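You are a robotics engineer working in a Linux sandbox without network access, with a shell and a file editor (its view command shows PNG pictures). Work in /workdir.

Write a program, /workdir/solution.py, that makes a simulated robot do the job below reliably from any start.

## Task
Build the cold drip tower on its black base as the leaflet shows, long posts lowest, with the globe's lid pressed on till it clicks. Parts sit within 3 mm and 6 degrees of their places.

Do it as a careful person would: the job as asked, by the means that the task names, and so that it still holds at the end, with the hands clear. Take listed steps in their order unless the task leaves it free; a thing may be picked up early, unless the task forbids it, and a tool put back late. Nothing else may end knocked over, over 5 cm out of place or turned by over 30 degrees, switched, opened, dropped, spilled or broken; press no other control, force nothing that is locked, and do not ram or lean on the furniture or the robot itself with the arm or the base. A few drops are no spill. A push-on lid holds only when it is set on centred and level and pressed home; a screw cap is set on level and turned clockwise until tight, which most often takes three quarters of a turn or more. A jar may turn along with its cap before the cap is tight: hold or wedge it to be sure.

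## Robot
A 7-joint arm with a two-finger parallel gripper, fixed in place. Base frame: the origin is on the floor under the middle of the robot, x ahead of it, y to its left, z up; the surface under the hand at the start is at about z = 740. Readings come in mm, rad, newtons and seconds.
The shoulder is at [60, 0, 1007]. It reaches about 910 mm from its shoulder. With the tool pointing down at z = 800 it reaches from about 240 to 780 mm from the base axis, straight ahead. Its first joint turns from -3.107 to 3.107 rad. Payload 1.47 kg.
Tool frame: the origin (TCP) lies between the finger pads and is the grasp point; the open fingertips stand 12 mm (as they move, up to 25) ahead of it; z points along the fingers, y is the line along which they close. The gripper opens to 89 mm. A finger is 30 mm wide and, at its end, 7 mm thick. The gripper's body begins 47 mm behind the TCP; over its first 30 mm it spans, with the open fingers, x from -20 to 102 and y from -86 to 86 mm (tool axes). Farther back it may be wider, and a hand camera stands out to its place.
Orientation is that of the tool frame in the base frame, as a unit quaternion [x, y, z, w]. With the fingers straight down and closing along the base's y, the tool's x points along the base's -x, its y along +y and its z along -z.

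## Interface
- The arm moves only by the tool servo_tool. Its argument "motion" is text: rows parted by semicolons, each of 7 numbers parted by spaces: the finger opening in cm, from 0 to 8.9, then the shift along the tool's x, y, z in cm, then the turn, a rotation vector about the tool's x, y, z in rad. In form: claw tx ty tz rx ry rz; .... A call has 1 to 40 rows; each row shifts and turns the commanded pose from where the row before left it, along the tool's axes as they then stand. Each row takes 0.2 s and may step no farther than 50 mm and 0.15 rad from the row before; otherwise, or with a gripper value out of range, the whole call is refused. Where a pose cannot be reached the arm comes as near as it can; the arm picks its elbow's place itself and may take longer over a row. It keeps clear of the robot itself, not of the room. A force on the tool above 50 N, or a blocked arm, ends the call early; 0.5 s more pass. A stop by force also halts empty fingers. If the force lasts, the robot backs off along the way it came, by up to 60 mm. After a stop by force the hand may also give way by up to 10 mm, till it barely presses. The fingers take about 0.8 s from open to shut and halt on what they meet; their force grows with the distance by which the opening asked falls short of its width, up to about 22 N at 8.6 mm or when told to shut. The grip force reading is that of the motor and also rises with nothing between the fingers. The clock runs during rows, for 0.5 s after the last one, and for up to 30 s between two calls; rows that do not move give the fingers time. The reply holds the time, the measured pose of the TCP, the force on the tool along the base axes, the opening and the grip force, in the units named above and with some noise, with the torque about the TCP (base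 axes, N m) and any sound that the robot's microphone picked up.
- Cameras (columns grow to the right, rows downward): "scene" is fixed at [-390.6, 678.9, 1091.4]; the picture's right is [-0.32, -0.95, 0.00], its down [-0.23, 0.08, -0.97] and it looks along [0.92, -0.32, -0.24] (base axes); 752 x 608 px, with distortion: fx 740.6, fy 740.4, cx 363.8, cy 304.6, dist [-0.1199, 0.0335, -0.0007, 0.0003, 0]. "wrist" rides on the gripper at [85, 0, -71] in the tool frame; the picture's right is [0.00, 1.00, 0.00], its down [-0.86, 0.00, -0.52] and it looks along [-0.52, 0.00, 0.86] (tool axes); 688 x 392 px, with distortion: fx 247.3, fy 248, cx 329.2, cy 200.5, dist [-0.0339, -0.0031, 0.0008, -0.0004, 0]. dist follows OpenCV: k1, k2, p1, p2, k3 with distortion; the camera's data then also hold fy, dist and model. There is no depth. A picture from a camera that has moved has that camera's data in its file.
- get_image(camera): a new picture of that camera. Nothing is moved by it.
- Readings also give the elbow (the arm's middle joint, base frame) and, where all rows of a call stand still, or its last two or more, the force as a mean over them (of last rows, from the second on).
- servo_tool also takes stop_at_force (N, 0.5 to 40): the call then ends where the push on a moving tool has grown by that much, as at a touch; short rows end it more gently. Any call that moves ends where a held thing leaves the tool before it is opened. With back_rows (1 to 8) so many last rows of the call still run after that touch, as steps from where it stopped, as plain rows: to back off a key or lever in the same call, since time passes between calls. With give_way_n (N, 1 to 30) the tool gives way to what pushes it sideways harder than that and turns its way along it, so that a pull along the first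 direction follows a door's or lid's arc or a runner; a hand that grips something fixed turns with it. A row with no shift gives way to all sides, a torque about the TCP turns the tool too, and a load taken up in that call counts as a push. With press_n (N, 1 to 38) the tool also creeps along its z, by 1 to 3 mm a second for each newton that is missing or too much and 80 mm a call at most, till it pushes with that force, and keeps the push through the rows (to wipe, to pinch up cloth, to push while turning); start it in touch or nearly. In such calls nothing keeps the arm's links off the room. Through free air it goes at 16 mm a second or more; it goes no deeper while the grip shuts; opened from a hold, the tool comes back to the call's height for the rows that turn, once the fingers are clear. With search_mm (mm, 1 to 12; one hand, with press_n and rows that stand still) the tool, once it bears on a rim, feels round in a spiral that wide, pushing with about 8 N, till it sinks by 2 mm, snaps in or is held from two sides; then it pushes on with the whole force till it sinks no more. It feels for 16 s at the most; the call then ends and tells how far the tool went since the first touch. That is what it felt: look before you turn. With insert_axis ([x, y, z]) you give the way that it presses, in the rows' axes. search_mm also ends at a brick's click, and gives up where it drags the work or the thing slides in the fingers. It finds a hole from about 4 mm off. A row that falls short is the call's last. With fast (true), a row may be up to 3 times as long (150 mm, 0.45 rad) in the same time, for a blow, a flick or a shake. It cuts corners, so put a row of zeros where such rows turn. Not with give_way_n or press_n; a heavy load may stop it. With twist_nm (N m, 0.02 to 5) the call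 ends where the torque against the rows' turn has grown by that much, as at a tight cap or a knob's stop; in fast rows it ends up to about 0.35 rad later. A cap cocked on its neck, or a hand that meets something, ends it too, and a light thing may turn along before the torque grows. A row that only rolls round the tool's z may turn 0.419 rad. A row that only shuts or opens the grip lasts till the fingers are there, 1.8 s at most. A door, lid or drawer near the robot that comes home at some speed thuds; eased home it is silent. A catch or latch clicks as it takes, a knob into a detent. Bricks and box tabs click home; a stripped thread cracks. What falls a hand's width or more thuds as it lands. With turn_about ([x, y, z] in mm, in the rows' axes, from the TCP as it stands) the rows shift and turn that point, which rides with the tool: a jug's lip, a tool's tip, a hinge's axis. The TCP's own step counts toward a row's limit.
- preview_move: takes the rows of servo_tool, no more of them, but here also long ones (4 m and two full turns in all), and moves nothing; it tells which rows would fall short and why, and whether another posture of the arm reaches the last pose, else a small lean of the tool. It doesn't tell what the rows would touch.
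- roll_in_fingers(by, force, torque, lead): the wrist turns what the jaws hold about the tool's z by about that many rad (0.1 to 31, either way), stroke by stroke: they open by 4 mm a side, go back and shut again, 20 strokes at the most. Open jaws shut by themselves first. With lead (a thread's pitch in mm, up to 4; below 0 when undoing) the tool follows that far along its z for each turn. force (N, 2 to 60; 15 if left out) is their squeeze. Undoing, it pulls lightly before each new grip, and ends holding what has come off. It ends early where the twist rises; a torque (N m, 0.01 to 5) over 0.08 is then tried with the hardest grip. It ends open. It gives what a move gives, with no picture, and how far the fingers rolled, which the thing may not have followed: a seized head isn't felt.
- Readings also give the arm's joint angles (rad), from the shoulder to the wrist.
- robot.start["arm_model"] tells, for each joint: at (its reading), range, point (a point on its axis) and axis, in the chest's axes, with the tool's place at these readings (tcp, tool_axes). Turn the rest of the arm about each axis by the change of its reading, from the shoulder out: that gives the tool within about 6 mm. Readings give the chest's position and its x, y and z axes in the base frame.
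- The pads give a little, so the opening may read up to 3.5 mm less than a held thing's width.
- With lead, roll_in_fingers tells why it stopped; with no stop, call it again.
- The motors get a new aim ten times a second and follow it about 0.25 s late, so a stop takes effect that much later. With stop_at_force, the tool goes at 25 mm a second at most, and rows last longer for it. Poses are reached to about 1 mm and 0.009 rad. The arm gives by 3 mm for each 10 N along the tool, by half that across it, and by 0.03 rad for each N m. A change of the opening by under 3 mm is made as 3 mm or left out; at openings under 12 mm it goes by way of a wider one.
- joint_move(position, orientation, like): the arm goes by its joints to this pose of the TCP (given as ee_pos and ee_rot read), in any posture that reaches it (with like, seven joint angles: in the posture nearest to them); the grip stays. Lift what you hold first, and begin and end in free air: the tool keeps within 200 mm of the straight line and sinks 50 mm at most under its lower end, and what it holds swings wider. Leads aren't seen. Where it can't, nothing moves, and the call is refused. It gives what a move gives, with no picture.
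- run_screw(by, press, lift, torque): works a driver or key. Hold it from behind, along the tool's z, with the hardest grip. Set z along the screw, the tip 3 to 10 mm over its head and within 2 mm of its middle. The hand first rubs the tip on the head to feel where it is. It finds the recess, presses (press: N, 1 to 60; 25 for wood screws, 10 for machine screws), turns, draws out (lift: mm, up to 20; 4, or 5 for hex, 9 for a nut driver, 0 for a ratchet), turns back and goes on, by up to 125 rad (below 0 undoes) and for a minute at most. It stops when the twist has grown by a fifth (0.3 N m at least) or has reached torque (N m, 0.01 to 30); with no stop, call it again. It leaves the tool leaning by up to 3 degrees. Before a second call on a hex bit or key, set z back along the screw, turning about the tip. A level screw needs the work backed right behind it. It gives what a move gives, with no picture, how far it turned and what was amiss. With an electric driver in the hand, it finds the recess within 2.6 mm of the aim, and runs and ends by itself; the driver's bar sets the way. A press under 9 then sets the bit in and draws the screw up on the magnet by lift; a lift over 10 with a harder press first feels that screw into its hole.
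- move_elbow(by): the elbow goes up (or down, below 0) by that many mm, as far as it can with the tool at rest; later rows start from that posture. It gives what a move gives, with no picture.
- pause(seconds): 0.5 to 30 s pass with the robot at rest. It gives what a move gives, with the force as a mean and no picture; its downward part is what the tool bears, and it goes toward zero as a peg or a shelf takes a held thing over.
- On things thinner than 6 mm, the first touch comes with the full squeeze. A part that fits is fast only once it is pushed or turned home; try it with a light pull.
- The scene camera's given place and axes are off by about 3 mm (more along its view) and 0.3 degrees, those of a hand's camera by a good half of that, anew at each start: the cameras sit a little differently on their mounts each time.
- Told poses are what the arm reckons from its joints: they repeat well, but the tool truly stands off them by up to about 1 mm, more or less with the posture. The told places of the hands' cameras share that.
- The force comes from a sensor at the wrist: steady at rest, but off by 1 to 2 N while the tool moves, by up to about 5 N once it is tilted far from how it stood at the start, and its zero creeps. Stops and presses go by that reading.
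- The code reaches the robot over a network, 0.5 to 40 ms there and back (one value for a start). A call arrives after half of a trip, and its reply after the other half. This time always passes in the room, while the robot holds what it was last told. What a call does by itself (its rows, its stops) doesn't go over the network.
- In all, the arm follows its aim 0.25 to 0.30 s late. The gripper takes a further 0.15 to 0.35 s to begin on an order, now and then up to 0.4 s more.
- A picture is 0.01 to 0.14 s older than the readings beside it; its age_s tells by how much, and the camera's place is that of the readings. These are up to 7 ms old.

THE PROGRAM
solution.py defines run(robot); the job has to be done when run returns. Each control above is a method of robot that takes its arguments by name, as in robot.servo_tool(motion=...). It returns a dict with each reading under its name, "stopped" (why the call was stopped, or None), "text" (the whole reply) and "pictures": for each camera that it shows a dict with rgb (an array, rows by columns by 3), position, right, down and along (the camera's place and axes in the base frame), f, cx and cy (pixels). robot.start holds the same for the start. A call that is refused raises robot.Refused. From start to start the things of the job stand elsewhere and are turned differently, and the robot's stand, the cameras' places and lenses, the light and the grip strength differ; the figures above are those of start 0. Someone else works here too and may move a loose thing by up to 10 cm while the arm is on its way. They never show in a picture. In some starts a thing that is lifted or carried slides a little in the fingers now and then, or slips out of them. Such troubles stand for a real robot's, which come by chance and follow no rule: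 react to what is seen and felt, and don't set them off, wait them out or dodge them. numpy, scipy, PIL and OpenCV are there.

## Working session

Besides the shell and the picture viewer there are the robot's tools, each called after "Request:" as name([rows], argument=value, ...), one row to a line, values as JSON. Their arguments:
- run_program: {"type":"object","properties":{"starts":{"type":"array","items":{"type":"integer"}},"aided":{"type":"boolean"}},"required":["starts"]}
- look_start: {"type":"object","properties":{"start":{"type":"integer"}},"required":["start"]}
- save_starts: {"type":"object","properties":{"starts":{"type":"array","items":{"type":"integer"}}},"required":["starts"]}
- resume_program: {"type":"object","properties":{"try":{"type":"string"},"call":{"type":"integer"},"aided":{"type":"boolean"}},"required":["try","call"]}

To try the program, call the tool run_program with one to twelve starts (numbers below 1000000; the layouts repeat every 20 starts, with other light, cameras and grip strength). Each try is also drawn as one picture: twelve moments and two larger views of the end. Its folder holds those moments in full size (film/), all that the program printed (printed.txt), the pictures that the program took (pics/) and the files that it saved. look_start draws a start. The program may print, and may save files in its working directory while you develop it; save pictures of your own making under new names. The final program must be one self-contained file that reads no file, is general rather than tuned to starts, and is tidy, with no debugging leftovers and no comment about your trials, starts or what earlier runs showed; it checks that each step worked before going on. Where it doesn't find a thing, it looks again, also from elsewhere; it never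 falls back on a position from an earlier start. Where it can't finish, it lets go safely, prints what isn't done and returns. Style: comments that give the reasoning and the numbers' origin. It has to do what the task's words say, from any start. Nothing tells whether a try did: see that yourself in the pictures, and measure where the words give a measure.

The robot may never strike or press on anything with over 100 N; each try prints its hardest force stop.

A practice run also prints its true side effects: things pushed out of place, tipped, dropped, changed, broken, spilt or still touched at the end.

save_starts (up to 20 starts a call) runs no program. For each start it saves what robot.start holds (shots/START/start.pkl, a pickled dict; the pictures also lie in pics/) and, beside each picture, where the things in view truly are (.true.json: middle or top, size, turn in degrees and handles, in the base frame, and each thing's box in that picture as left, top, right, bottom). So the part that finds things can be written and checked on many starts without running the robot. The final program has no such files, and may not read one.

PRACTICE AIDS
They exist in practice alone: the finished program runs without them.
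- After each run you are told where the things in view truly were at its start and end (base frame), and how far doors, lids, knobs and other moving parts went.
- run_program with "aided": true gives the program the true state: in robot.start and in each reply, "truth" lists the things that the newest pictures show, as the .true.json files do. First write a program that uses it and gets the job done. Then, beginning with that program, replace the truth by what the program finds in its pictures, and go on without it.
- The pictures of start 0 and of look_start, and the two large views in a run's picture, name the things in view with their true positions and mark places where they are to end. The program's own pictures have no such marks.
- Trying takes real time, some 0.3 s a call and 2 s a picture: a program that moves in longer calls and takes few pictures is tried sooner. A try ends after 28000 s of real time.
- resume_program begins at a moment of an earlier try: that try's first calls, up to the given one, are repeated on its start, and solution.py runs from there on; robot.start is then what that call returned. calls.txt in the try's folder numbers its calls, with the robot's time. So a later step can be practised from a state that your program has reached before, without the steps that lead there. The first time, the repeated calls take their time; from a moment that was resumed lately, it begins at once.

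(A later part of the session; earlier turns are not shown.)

```bash
cd /workdir && sh dev/final.sh && python3 dev/lint.py solution.py | grep -v "unused local"; wc -l solution.py; awk 'length>120' solution.py | wc -l; grep -n "self.log\|truth\|pickle\|open(" solution.py | head; cat dev/final.sh
```

```text
2107 lines
unused globals []
unused methods []
unread attrs set()
long []
2107 solution.py
0
#!/bin/sh
cd /workdir; python3 - <<'PY'
import glob,re,ast
s=''.join(open(f).read() for f in sorted(glob.glob('src/[0-9]*.py')))
s=s.replace("\n    def log(self, *args, **kwargs):\n        pass\n","")
s=''.join(l for l in s.splitlines(True) if not l.lstrip().startswith('self.log('))
assert 'self.log' not in s and 'truth' not in s.replace('feel the truth','')
ast.parse(s); open('solution.py','w').write(s); print(len(s.splitlines()),'lines')
PY
```

```bash
cd /workdir && cat src/60_job.py
```

```text
# -------------------------------------------------------------------------------------------- the job

# Where a part is tried when it bears on a rim, along the hand's x and y. The tightest seats leave about 0.7 mm
# a side, which a honeycomb of 1.1 mm covers. The pads fix a part along y but not along x, so x is searched farther.
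HOPS = np.array(sorted((1.1 * np.array([i + j % 2 / 2, 0.866 * j, 0]) for i in range(-4, 5) for j in range(-2, 3)),
                       key=lambda hop: np.hypot(hop[0], 1.5 * hop[1]))[:23])


class Job(Scene):
    def __init__(self, robot):
        super().__init__()
        self.arm = Arm(robot)
        self.held = None       # the thing in the hand
        self.grasp = None      # and how the hand has it
        self.leaned = False    # whether it was taken leaning or lying, so that its weight may swing it
        self.misses = 0        # how often it has failed to go in with this grasp
        self.setbacks = 0      # since the tower last grew
        self.lost_at = None    # where a part was last known to be before it went missing
        self.strewn = False    # whether parts may lie in ways in which they were not laid out
        self.searches = 0
        self.clicked = False

    # ---- moving about

    def note_grasp(self):
        self.grasp = self.grasp._replace(tcp=(self.arm.tcp - self.held.foot) @ self.held.axes,
                                         tool=self.held.axes.T @ self.arm.tool)

    def expect(self, stopped, doing):
        """Checks that a move ran to its end and that the hand still has what it had."""
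        arm, thing = self.arm, self.held
        if thing:
            thing.axes = arm.tool @ self.grasp.tool.T
            thing.foot = arm.tcp - thing.axes @ self.grasp.tcp
            # The thinnest thing that the fingers can be left with is the rod's 6 mm shaft.
            if arm.width < 2.5 or 'left the tool' in str(stopped):
                self.held, self.lost_at, self.strewn = None, np.r_[thing.foot[:2], BENCH + 20], True
                raise Trouble(f'the {thing.kind} slipped out of the fingers while {doing}')
        if stopped:
            raise Trouble(f'while {doing}: {stopped}')

    def go_round(self, polar, exact):
        """Goes round all that is known. The empty hand also stays over the height of the loose parts, since
        someone may have moved one of them."""
        arm = self.arm
        load = (self.held.shape.skin(8) - self.grasp.tcp) @ self.grasp.tool if self.held else []
        places, tools = plan_path(arm.polar(), polar, max(arm.width, arm.opening), load, self.things(),
                                  0 if self.held else BENCH + 135)
        stopped = arm.servo(zip(places[1:], tools[1:]), rest=2)
        self.expect(stopped if exact or stopped != SHORT else None, 'on the way')

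    def travel(self, tcp, tool, opening=None, exact=True):
        """Puts the arm into a good posture and takes the hand to a pose."""
        arm = self.arm
        arm.raise_elbow()
        if opening is not None and abs(opening - arm.opening) > 2:
            arm.opening = opening
        # Rolling joints that come to share an axis can creep against each other till one meets its stop at 3.1.
        # They are turned back where the upper arm stands upright, since that hardly swings the hand.
        joints, bearing = arm.reply['joint angles'], arm.polar()[1]
        if abs(joints[0]) > 2.9 or (max(abs(joints[0] - bearing), abs(joints[4]) - 0.7) > 1.5 and not self.held):
            bearing = float(bearing - np.clip(bearing, -0.3, 0.3))
            self.go_round(np.array([460, bearing, HIGH, 0, 0, 0]), exact=False)
            if arm.tcp[2] < HIGH - 20:   # straight up it goes even with those joints at their stops
                arm.line(np.r_[arm.tcp[:2], HIGH])
            if arm.tcp[2] > HIGH - 50:
                arm.unwind(bearing)
                self.log('unwound', was=np.array(joints), joints=np.array(arm.reply['joint angles']))
        self.go_round(to_polar(tcp, tool), exact)

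    def view_from(self, tcp, tool):
        """A picture from this pose, or from as near to it as the arm gets."""
        self.travel(tcp, tool, opening=89, exact=False)
        return self.arm.view()

    def look_round(self, point, distance, count):
        return [self.view_from(*pose) for pose in viewpoints(point, distance, count, 89, self.things())]

    def look_from(self, bearing, stops):
        """Pictures of the bench from high up, at stops given as distance, degrees off the bearing and lean.
        With the hand so near, the first joint may stand 1 rad past the bearing, so that is kept under 1.6."""
        height = max([1080] + [thing.foot[2] + thing.shape.height + 60 for thing in self.tower])
        polars = [[distance, np.clip(bearing + np.radians(side), -1.6, 1.6), height, 0, lean, 0]
                  for distance, side, lean in stops]
        return [self.view_from(*from_polar(polar)) for polar in polars]

    def sweep(self, bearing):
        """A near and a far row of pictures that span the arm's share of the bench."""
        return self.look_from(bearing, [(350, side, -0.3) for side in (-30, 0, 30)]
                              + [(570, side, -0.5) for side in (38, 19, 0, -19, -36)])

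    # ---- finding the parts

    def find_base(self):
        """The base's bearing from the shoulder."""
        bearing, views = np.clip(self.arm.polar()[1], -0.9, 0.9), []
        grid = bench_map(SHOULDER, 760)
        for sides in ((20, 0, -20), (-50, 50)):
            views += self.look_from(bearing, [(420, side, -0.45) for side in sides])
            found = find_parts(['base'], views, grid, find_bench(views, grid), [])
            if found and (found[0].score > SURE or len(views) > 3):
                return to_polar(found[0].foot, DOWN)[1]
        raise Trouble('the base is not to be seen')

    def survey(self):
        """Finds the bench and all that stands on it, and measures how the wrist camera sits."""
        arm = self.arm
        arm.camera = Camera()
        self.expect(arm.line(np.r_[arm.tcp[:2], max(arm.tcp[2], 1050)]), 'rising')
        self.bearing = self.find_base()
        views = self.sweep(self.bearing)
        arm.camera.wood = np.median([view.wood for view in views], 0)
        self.grid = bench_map(SHOULDER + 480 * level(self.bearing), 680)
        self.bench = find_bench(views, self.grid)
        self.furniture = find_leaflets(views, self.grid, self.bench)
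        for leaflet in self.furniture:   # its pictures of the parts are not parts
            under = (self.grid - leaflet.foot) @ turn_z(leaflet.yaw)
            self.bench &= (np.abs(under[..., 0]) > 230) | (under[..., 1] < 0)
        wood = self.bench & (round_mean(vote(views, 'wood', self.grid), 8) > 0.6)
        # Nothing is set aside next to the scene camera, where a leaning hand leaves the wrist no room.
        wood &= np.linalg.norm((self.grid - arm.robot.start['pictures']['scene']['position'])[..., :2], axis=-1) > 430
        self.bare = np.dstack([self.grid, CELL * ndimage.distance_transform_edt(wood)])[::4, ::4].reshape(-1, 4)
        racks = find_rack(views, self.grid, self.bench)
        self.furniture += racks
        flats = find_parts(['base', 'plate', 'plate'], views, self.grid, self.bench, self.furniture)
        if not flats or flats[0].kind != 'base':
            raise Trouble('the base is not to be seen')

        # The camera's error on its mount turns with the hand while the base stays put, so views of the base
        # with the hand twisted three ways tell the two apart.
        over = to_polar(flats[0].foot + 200 * UP, DOWN)
        twisted = [self.view_from(*from_polar([min(over[0], 620), over[1], over[2], 0, 0, twist]))
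                   for twist in (1.9, 0, -1.9)]
        fit([(thing, freedom(3, 0, 0, 0.05)) for thing in flats], views + twisted, flats, (5, 3, 3),
            mount=freedom(1.2, 2.5, 0.003, 0.003))
        for rack in racks:
            fit([(rack, freedom(3, 0, 0, 0.03))], views + twisted, flats)
        self.tower, self.loose = flats[:1], flats[1:]
        self.take_stock(views, self.grid, self.bench)
        for thing in [thing for thing in self.loose if thing.score < SURE or thing.tilt > 0.1]:
            if thing in self.loose:
                self.look_again(thing.middle, thing)

    def missing(self):
        kinds = [kind for kind, _, _ in STEPS]
        for thing in self.tower + self.loose + [self.held] * bool(self.held):
            kinds.remove(thing.kind)
        return kinds

    def take_stock(self, views, grid, allowed, floor=0.0):
        """Looks in these views for all parts whose place is not known, on the bench or so high over it."""
        for thing in find_parts(self.missing(), views, grid, allowed, self.things(), self.strewn, floor):
            thing.views, self.foreseen = views, False
            self.loose.append(thing)
            self.log('found', thing, score=thing.score, view=views[-1])
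            if thing.kind in ('rod', 'long post', 'short post') and thing.tilt < 0.1 and 3 < thing.foot[2] - BENCH < 12:
                stand = Thing(thing.kind.split()[-1] + ' stand', np.r_[thing.foot[:2], BENCH])
                self.furniture = [other for other in self.furniture
                                  if other.kind != stand.kind or flat_gap(other.foot, stand.foot) > 20] + [stand]

    def gone(self, views):
        """The loose things that these views show not to be where they were."""
        things = []
        for thing in self.loose:
            marks = thing.place(thing.shape.skin(12))
            marks = marks[(marks - thing.foot) @ thing.axis >= thing.shape.bare]
            clear = [view for view in views if np.linalg.norm(view.pose()[0] - thing.middle) < 420
                     and (view.shows(marks) & ~hidden(marks, view.pose()[0], self.things(thing))).mean() > 0.75]
            if clear and likeness(thing, clear, self.things()) < 0.12:
                things.append(thing)
        return things

    def look_again(self, point, *doubtful):
        """Takes stock anew round a point, out to twice as far as someone may have moved a thing."""
        views = self.look_round(point, 260, 4)
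        self.loose = without(self.loose, *doubtful, *self.gone(views))
        if any(SHAPES[kind].stuff == 'glass' for kind in self.missing()):   # glass is told apart by comparison only
            self.loose = [thing for thing in self.loose
                          if thing.shape.stuff != 'glass' or flat_gap(thing.middle, point) > 140]
        grid = bench_map(point, 200)
        cells = np.rint((grid - self.grid[0, 0])[..., :2] / CELL).astype(int).clip(0, len(self.grid) - 1)
        self.take_stock(views, grid, self.bench[cells[..., 0], cells[..., 1]])

    def search_tower(self):
        """A dropped part may have hit the tower, fallen into its seat, or stayed on the base or a plate."""
        views = self.look_round(self.tower[-1].middle, 230, 3)
        goal = goal_on(self.tower)
        if goal.kind in self.missing() and presence(goal, views, self.things()) > (SEEN + SURE) / 2:
            self.tower.append(goal)
        for flat in [thing for thing in self.tower if thing.shape.keyed]:
            grid = bench_map(flat.foot, 100)
            top = flat.foot[2] + flat.shape.height - BENCH
            self.take_stock(views, grid, np.linalg.norm((grid - flat.foot)[..., :2], axis=-1) < flat.shape.radius, top)
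        if len(self.tower) > 1:
            self.check_tower(views)

    def search(self):
        """Looks for missing parts: where one was lost, under glass that leans on something, then all over."""
        if self.lost_at is not None:
            point, self.lost_at = self.lost_at, None
            self.look_again(point)
            return self.search_tower() if self.strewn else None
        for thing in self.loose:
            move = 0.1 < thing.tilt < 0.8 and thing.shape.stuff == 'glass' and self.move_aside(thing, AWKWARD)
            if move:
                self.lost_at = thing.middle
                return self.carry_out(*move)
        self.searches += 1
        views = self.sweep(self.bearing + 0.16 * (-1) ** self.searches)
        self.loose = without(self.loose, *self.gone(views))
        self.take_stock(views, self.grid, self.bench)
        if self.strewn and self.missing():
            self.search_tower()

    # ---- picking up

    def pick(self, thing, stance):
        arm = self.arm
        grasp = stance.grasp._replace(tcp=(stance.tcp - thing.foot) @ thing.axes, tool=thing.axes.T @ stance.tool)
        back = -BACK_OFF * stance.tool[:, 2]
        try:
            self.travel(stance.tcp + back, stance.tool, stance.opening)
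        except Trouble:
            self.failed.append(stance)
            raise

        # A last look measures the thing from close by, and shows if someone has moved it or a neighbour.
        view = arm.view()
        if thing.tilt > 0.1:
            fit([(thing, freedom(1, 1, 0.02, 0.02))], thing.views + [view], self.things(), (3, 3))
        else:
            fit([(thing, freedom(2, 0, 0, 0.02 * (thing.kind == 'plate')))], [view], self.things(), (5, 3))
        there = presence(thing, [view], self.things())
        self.log('seen', thing, there=there, view=view)
        # One picture can mislead, so it is not asked again and again; the hand will feel if it is there.
        moved = [thing] * bool(there < SEEN and self.setbacks < 4)
        if not self.setbacks:
            moved += [other for other in without(self.gone([view]), thing) if flat_gap(other.foot, thing.foot) < 250]
        if moved:
            self.look_again(moved[0].middle, moved[0])
            raise Trouble(f'the {moved[0].kind} was not where it had been seen')

        tcp, tool = thing.place(grasp.tcp), thing.axes @ grasp.tool
        self.expect(arm.line(tcp + 0.8 * back, tool, rest=0), 'reaching for it')
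        stopped = arm.line(tcp, tool, step=8, stop_at_force=6)
        if not stopped:
            arm.trim(tcp, tool, within=0.9)
            arm.grip(0)
        if stopped or abs(arm.width - grasp.width + 1) > 3:   # the pads give by up to 3.5 mm
            felt = 'the hand met something' if stopped else f'the fingers shut to {arm.width:.0f} mm'
            self.failed.append(stance)
            self.let_go(stance.opening)
            self.look_again(thing.middle, thing)
            raise Trouble(f'{felt} at the {thing.kind}')

        # The pads have brought the thing to the middle between them, and its axis into their plane.
        across = arm.tool[:, 1]
        thing.foot += across * ((arm.tcp - thing.place(grasp.tcp)) @ across)
        if thing.kind != 'plate':
            thing.axes = turn(turn_between(thing.axis, unit(thing.axis - across * (thing.axis @ across)))) @ thing.axes
            thing.foot -= across * ((thing.foot - arm.tcp) @ across)
        self.loose.remove(thing)
        self.held, self.grasp, self.misses, self.leaned, low = thing, grasp, 0, thing.tilt > 0.1, arm.aim[0]
< truncated lines 264-300 >
...spin @ (thing.foot - pinch) + slide * down, spin @ thing.axes)

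        def worth(slide, swing):
            # Round things behind it can mimic a swung part, so until it has missed its seat a swing needs strong proof.
            doubt = 0.006 * abs(slide) + 0.15 * abs(swing) + 0.17 * (abs(swing) > 0.06 and not self.misses)
            return (presence(moved(slide, swing), [view], self.things()) + 0.03) * (1 - doubt)

        # Only a post is long enough to slide far. Of glass too little shows between the fingers, so the touch
        # at its seat is asked first.
        slides = np.arange(-10, 46 if thing.kind.endswith('post') else 11, 2.0)
        if thing.shape.stuff == 'glass' and not self.misses:
            slides = [0.0]
        swings = [swing for swing in np.radians(np.arange(-60, 61, 3))
                  if self.misses or (self.leaned and abs(swing) > 0.06)]
        poses = [(slide, 0.0) for slide in slides] + [(0.0, swing) for swing in swings]
        slide, swing = max(poses, key=lambda pose: worth(*pose))
        trial = moved(slide * (abs(slide) > 2), swing)
        if self.misses or swing:
            motions = [np.r_[1.5 * down, 0, 0, 0], np.r_[np.cross(across, down), 0, 0, 0],
                       0.04 * np.r_[np.cross(across, trial.middle - pinch), across]]
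            fit([(trial, np.array(motions).T)], [view], self.things(), (4, 3))
        if thing.kind == 'plate':
            fit([(trial, freedom(yaw=0.02))], [view], self.things(), (4, 3))
        self.log('hold', thing, slide=slide, swing=np.degrees(swing), there=worth(slide, swing), view=view, trial=trial)
        thing.foot, thing.axes = trial.foot, trial.axes
        self.note_grasp()
        return slide

    # ---- setting down

    def measure_tower(self, views, parts):
        """Shifts the whole tower by what the views show of the topmost base or plate among these parts of it."""
        disc = [thing for thing in parts if thing.kind in ('base', 'plate')][-1]
        trial, others = disc.copy(), self.things(disc) + [self.held] * bool(self.held)
        support = fit([(trial, freedom(2, 0, 0, 0.01))], views, others, (5, 3))[0]
        self.log('tower', disc, support=support, moved=trial.foot - disc.foot, view=views[-1], trial=trial)
        if support < 0.25:   # the base is a loose thing too, which someone may have moved
            grid = bench_map(disc.foot, 140)
            found = disc.kind == 'base' and find_parts(['base'], views, grid, np.ones(grid.shape[:2], bool), self.loose)
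            if not found or found[0].score < SURE:
                return
            trial = Thing('base', found[0].foot, turn_z(disc.yaw + wrap(found[0].yaw - disc.yaw, 2 * np.pi / 3)))
        spin, pivot = trial.axes @ disc.axes.T, disc.foot
        for thing in self.tower:
            thing.foot, thing.axes = trial.foot + spin @ (thing.foot - pivot), spin @ thing.axes
        if flat_gap(trial.foot, pivot) > 10:
            raise Trouble('the base has been moved')

    def lower(self, tcp, tool, start, force=3.0, depth=16):
        """Lowers the held thing by touch from so high over a pose, and gives the height at which it bears.
        The arm stops 0.3 s late and the pads slide at about 10 N, so it goes slowly where a touch is likely."""
        arm = self.arm
        if start is not None:
            if arm.aim[0][2] < tcp[2] + start - 1:
                self.expect(arm.line(np.r_[arm.aim[0][:2], tcp[2] + start], step=5, rest=0), 'raising it')
            self.expect(arm.line(tcp + start * UP, tool, step=5), 'lining it up')
            arm.trim(tcp + start * UP, tool)
        heights = [arm.aim[0][2] - tcp[2]]
        while heights[-1] > -depth:
            heights.append(heights[-1] - (4 if 20 < heights[-1] < heights[0] - 10 else 1.5))
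        poses = [(np.r_[arm.aim[0][:2], tcp[2] + height], arm.aim[1]) for height in heights[1:]]
        stopped = arm.servo(poses, rest=1, stop_at_force=force)
        self.expect(None, 'setting it down')
        self.log('touch', self.held, left=arm.tcp - tcp)
        if not stopped:
            self.expect(arm.line(tcp + heights[0] * UP, step=5), 'raising it')
            raise Trouble(f'there was nothing under the {self.held.kind} where it was to stand')
        return arm.tcp[2] - tcp[2]

    def seat(self, tcp, tool, entry, rim):
        """Feels the held thing into its seat. Where it bears on the rim it hops to the next spot, since dragging
        would swing it in the fingers. It is in when it gets clearly lower than the rim. As it may have slid
        unseen, it is also in at a spot that lets it lower than another by about the rim's height.
        The first attempt gives up early and is strict, since a second look at the part may explain the miss."""
        hops = (HOPS if self.misses else HOPS[:7]) @ turn_z(np.arctan2(tool[1, 1], tool[0, 1]) + np.pi / 2).T
        highs, start = [], entry + 5
        for hop in hops:
            highs.append(self.lower(tcp + hop, tool, start))
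            start = highs[-1] + (rim + 2 if rim < 16 else 3)   # clear of a low rim even if it is in already
            if min(highs) < rim - 3 or np.ptp(highs) > max(rim - 3, 4.5):
                best = np.argmin(highs)
                high = highs[-1] if highs[-1] < highs[best] + 1.5 else self.lower(tcp + hops[best], tool, highs[-1] + 3)
                if high > 2.5:   # in, but rubbing
                    high = self.lower(tcp, tool, None, force=6)
                if high < (12 if self.misses else 4.5):
                    return
                break
        free = np.r_[self.arm.aim[0][:2], tcp[2] + max(highs) + entry + 8]
        self.expect(self.arm.line(free, step=5), 'lifting it off')
        raise Trouble(f'the {self.held.kind} did not go into its place')

    def put(self, place):
        """Sets the held thing down at a place aside, or without one on the tower, and checks that it stays."""
        arm, thing = self.arm, self.held
        goal = place or goal_on(self.tower)
        stance = best_stance(goal, self.grasp, self.things(), placing=True)
        if stance is None:
            raise Trouble(f'there is no room for the hand to set the {thing.kind} down')
        self.travel(stance.tcp + (HOLDS[thing.kind][3] + 8) * UP, stance.tool)
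        view = arm.view()
        view.centre_on_fingers(arm.tcp, arm.tool, arm.width)
        self.check_hold(view)
        if not place:
            self.measure_tower([view], self.tower)
            goal = goal_on(self.tower)

        # The pose nearest to the planned one that has the thing's axis right, and a plate's holes over the posts.
        axes = stance.tool @ self.grasp.tool.T
        axes = turn(turn_between(axes[:, 2], goal.axis)) @ axes
        if thing.kind == 'plate' and goal.tilt < 0.1:
            axes = turn_z(wrap(goal.yaw - np.arctan2(axes[1, 0], axes[0, 0]), 2 * np.pi / 3)) @ axes
        tcp, tool = goal.foot + axes @ self.grasp.tcp, axes @ self.grasp.tool
        if goal.tilt > 0.1 or goal.foot[2] < BENCH + 1:   # on the bare bench there is no seat to feel for
            self.lower(tcp, tool, 20, depth=40)
        else:
            upper = thing.kind == 'plate' and self.tower[-1].kind == 'short post'
            self.seat(tcp, tool, *SEATS['upper plate' if upper else thing.kind])
        self.let_go(stance.opening)

        if place:   # it may roll or tip when it is let go, so it is found anew
            self.set_aside.append(thing.kind)
            self.strewn = True
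            self.look_again(goal.middle)
        else:
            self.tower.append(Thing(thing.kind, goal.foot, axes))
            self.check_top()

    def judge_top(self, views):
        """How well the views speak for the newest part in its seat, and the pose near there that they show
        clearly better, if there is one."""
        top = self.tower[-1]
        trial, others = top.copy(), self.things(top)
        if top.kind == 'rod':   # lying across the lid it would have its knob in much the same place
            find_shaft(trial, views, np.radians(np.arange(40, 101, 2)))
        elif top.kind in ('globe', 'cylinder') and len(views) > 1:
            trial = with_best_lean(trial, views, others)
        fit([(trial, freedom(3, 5, 0.1, 0.03))], views, others)
        seated, astray = (presence(thing, views, others) for thing in (top, trial))
        self.log('checked', top, seated=seated, astray=astray, view=views[-1], trial=trial)
        off = np.hypot(np.linalg.norm(trial.middle - top.middle), trial.tilt * top.span) > 4.5   # more than its play
        return seated, trial if off and astray > max(1.3 * seated, SEEN) else None

    def check_top(self):
        """Measures how the newest part sits in its seat's play, and looks more closely if it may not be in it."""
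        top, view = self.tower[-1], self.arm.view()
        faint, trial = top.shape.stuff in ('glass', 'steel'), top.copy()
        fit([(trial, freedom(0.5 if faint else 1, 0, 0, 0.01 * top.shape.keyed))], [view], self.things(top), (4, 3))
        self.tower[-1] = trial
        seated, astray = self.judge_top([view])
        if astray or seated < (0.33 if faint else 0.45):
            self.tower[-1] = top
            self.check_tower()

    def check_tower(self, views=None):
        """Looks at the tower from three sides. A newest part that is not in its seat counts as loose again."""
        top = self.tower[-1]
        views = views or self.look_round(top.middle, 230, 3)
        self.measure_tower(views, self.tower[:-1])
        seated, astray = self.judge_top(views)
        if seated > SEEN and not astray:
            return
        self.tower.pop()
        self.strewn = True
        if astray:
            astray.views = views
            self.loose.append(astray)
        else:
            self.lost_at = np.r_[top.foot[:2], BENCH + 20]
        raise Trouble(f'the {top.kind} is not in its seat')

    def press_lid(self):
        """Presses the lid home with the shut fingertips; the pads alone would slide on it."""
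        arm, lid = self.arm, self.tower[-1]
        top = lid.foot + lid.shape.height * UP
        spot = to_polar(top, DOWN)
        for lean in np.radians([0, 8, 16, 24, 32]):
            tool = from_polar([*spot[:3], 0, -lean, 0])[1]
            tcp = top - tool @ [-15 * (lean > 0), 0, fingertip(0)]   # a leaning finger touches with its corner
            if posture(tcp + 25 * UP, tool)[3] < 0.7:
                break
        self.travel(tcp + 25 * UP, tool)
        arm.grip(0)
        for force in (16, 24, 32):   # push fits take up to 30 N
            arm.line(tcp + 5 * UP, tool, step=10)
            arm.line(tcp - 14 * UP, tool, step=2, stop_at_force=force)
            self.log('press', lid, left=arm.tcp - tcp)
            arm.line(tcp + 25 * UP, tool, step=10)
            if arm.clicks:
                lid.foot[2] -= 1
                self.clicked = True
                return
        self.check_tower()
        raise Trouble('the lid did not click')

    # ---- the whole

    def carry_out(self, thing, stance, place):
        self.log('plan', thing, cost=stance.cost, polar=to_polar(stance.tcp, stance.tool), opening=stance.opening, aside=place and place.foot)
        self.pick(thing, stance)
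        self.arm.clicks = 0
        self.put(place)

    def put_aside(self):
        """Frees the hand by putting what it holds at the best place that this grasp allows."""
        tilts = [0] + TILTS_ASIDE[self.held.kind]
        if self.misses >= 4 and self.held.kind in ('globe', 'cylinder'):   # unlike the rack, the bench needs no aim
            tilts.reverse()
        for tilt in tilts:
            for place, _ in self.places_aside(self.held, np.radians(tilt)):
                if best_stance(place, self.grasp, self.things(), placing=True):
                    return self.put(place)
        raise Trouble(f'there is no place to set the {self.held.kind} aside')

    def work_on(self):
        """Does the next piece of the job, from whatever state the last one has left."""
        due = STEPS[len(self.tower)][0]
        if self.held:
            # After two misses a fresh grasp is more promising than a third try, unless that has failed too.
            self.misses += 1
            return self.put(None) if self.held.kind == due and self.misses % 2 else self.put_aside()
        if self.tower[-1].kind == 'lid' and not self.clicked:
            return self.press_lid()
        known = any(thing.kind == due for thing in self.loose)
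        if self.missing() and (self.lost_at is not None or self.searches < (2 if known else 6)):
            return self.search()
        if not known:
            raise Trouble(f'no {due} is to be seen')
        thing, stance, place = self.next_move()
        if stance is None:
            # It may be hemmed in, lie otherwise than it seemed, or be something else that only looks like it.
            inland = self.grid[CELL * ndimage.distance_transform_edt(self.bench) > 40]
            stroke = self.strewn and thing.score > SURE and plan_shove(thing, self.things(thing), inland)
            if stroke:
                self.shove(thing, *stroke)
            elif self.setbacks % 3 == 2:
                self.loose.remove(thing)
            else:
                near = [other for other in self.loose if flat_gap(other.middle, thing.middle) < 120]
                self.look_again(thing.middle, *near)
            raise Trouble(f'there is no way to take the {due}')
        return self.carry_out(thing, stance, place)

    def build(self):
        highest = 0
        while len(self.tower) < len(STEPS) and self.setbacks < 9:
            try:
                if self.tower:
                    self.work_on()
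                else:
                    self.survey()
                if len(self.tower) > highest:
                    highest, self.setbacks, self.failed = len(self.tower), 0, []
            except Trouble as trouble:
                print('Setback:', trouble)
                self.setbacks += 1

    def finish(self):
        """Leaves the hand empty and well over everything."""
        arm = self.arm
        if self.held:
            try:
                self.put_aside()
            except Trouble:
                if self.held:   # whatever lies under it takes it, so that it does not fall
                    arm.line(np.r_[arm.aim[0][:2], BENCH], step=4, stop_at_force=4)
                    self.let_go(min(arm.width + 12, 89))
        self.travel(*from_polar([340, arm.polar()[1], HIGH, 0, -0.3, 0]), exact=False)

    def log(self, *args, **kwargs):
        pass


def run(robot):
    job = Job(robot)
    job.build()
    try:
        job.finish()
    except Trouble as trouble:
        print('The hand could not be drawn back:', trouble)
    left = [kind for kind, _, _ in STEPS[max(len(job.tower), 1):]]
    if left:
        print('Not done. Not on the tower:', ', '.join(left) + ('.' if job.clicked else '. The lid has not clicked.'))
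    else:
        print('The tower is built.')
```

```bash
cd /workdir && cp solution.py dev/final_041.py && cp -r src dev/src_041
```

```text
(no output)
```

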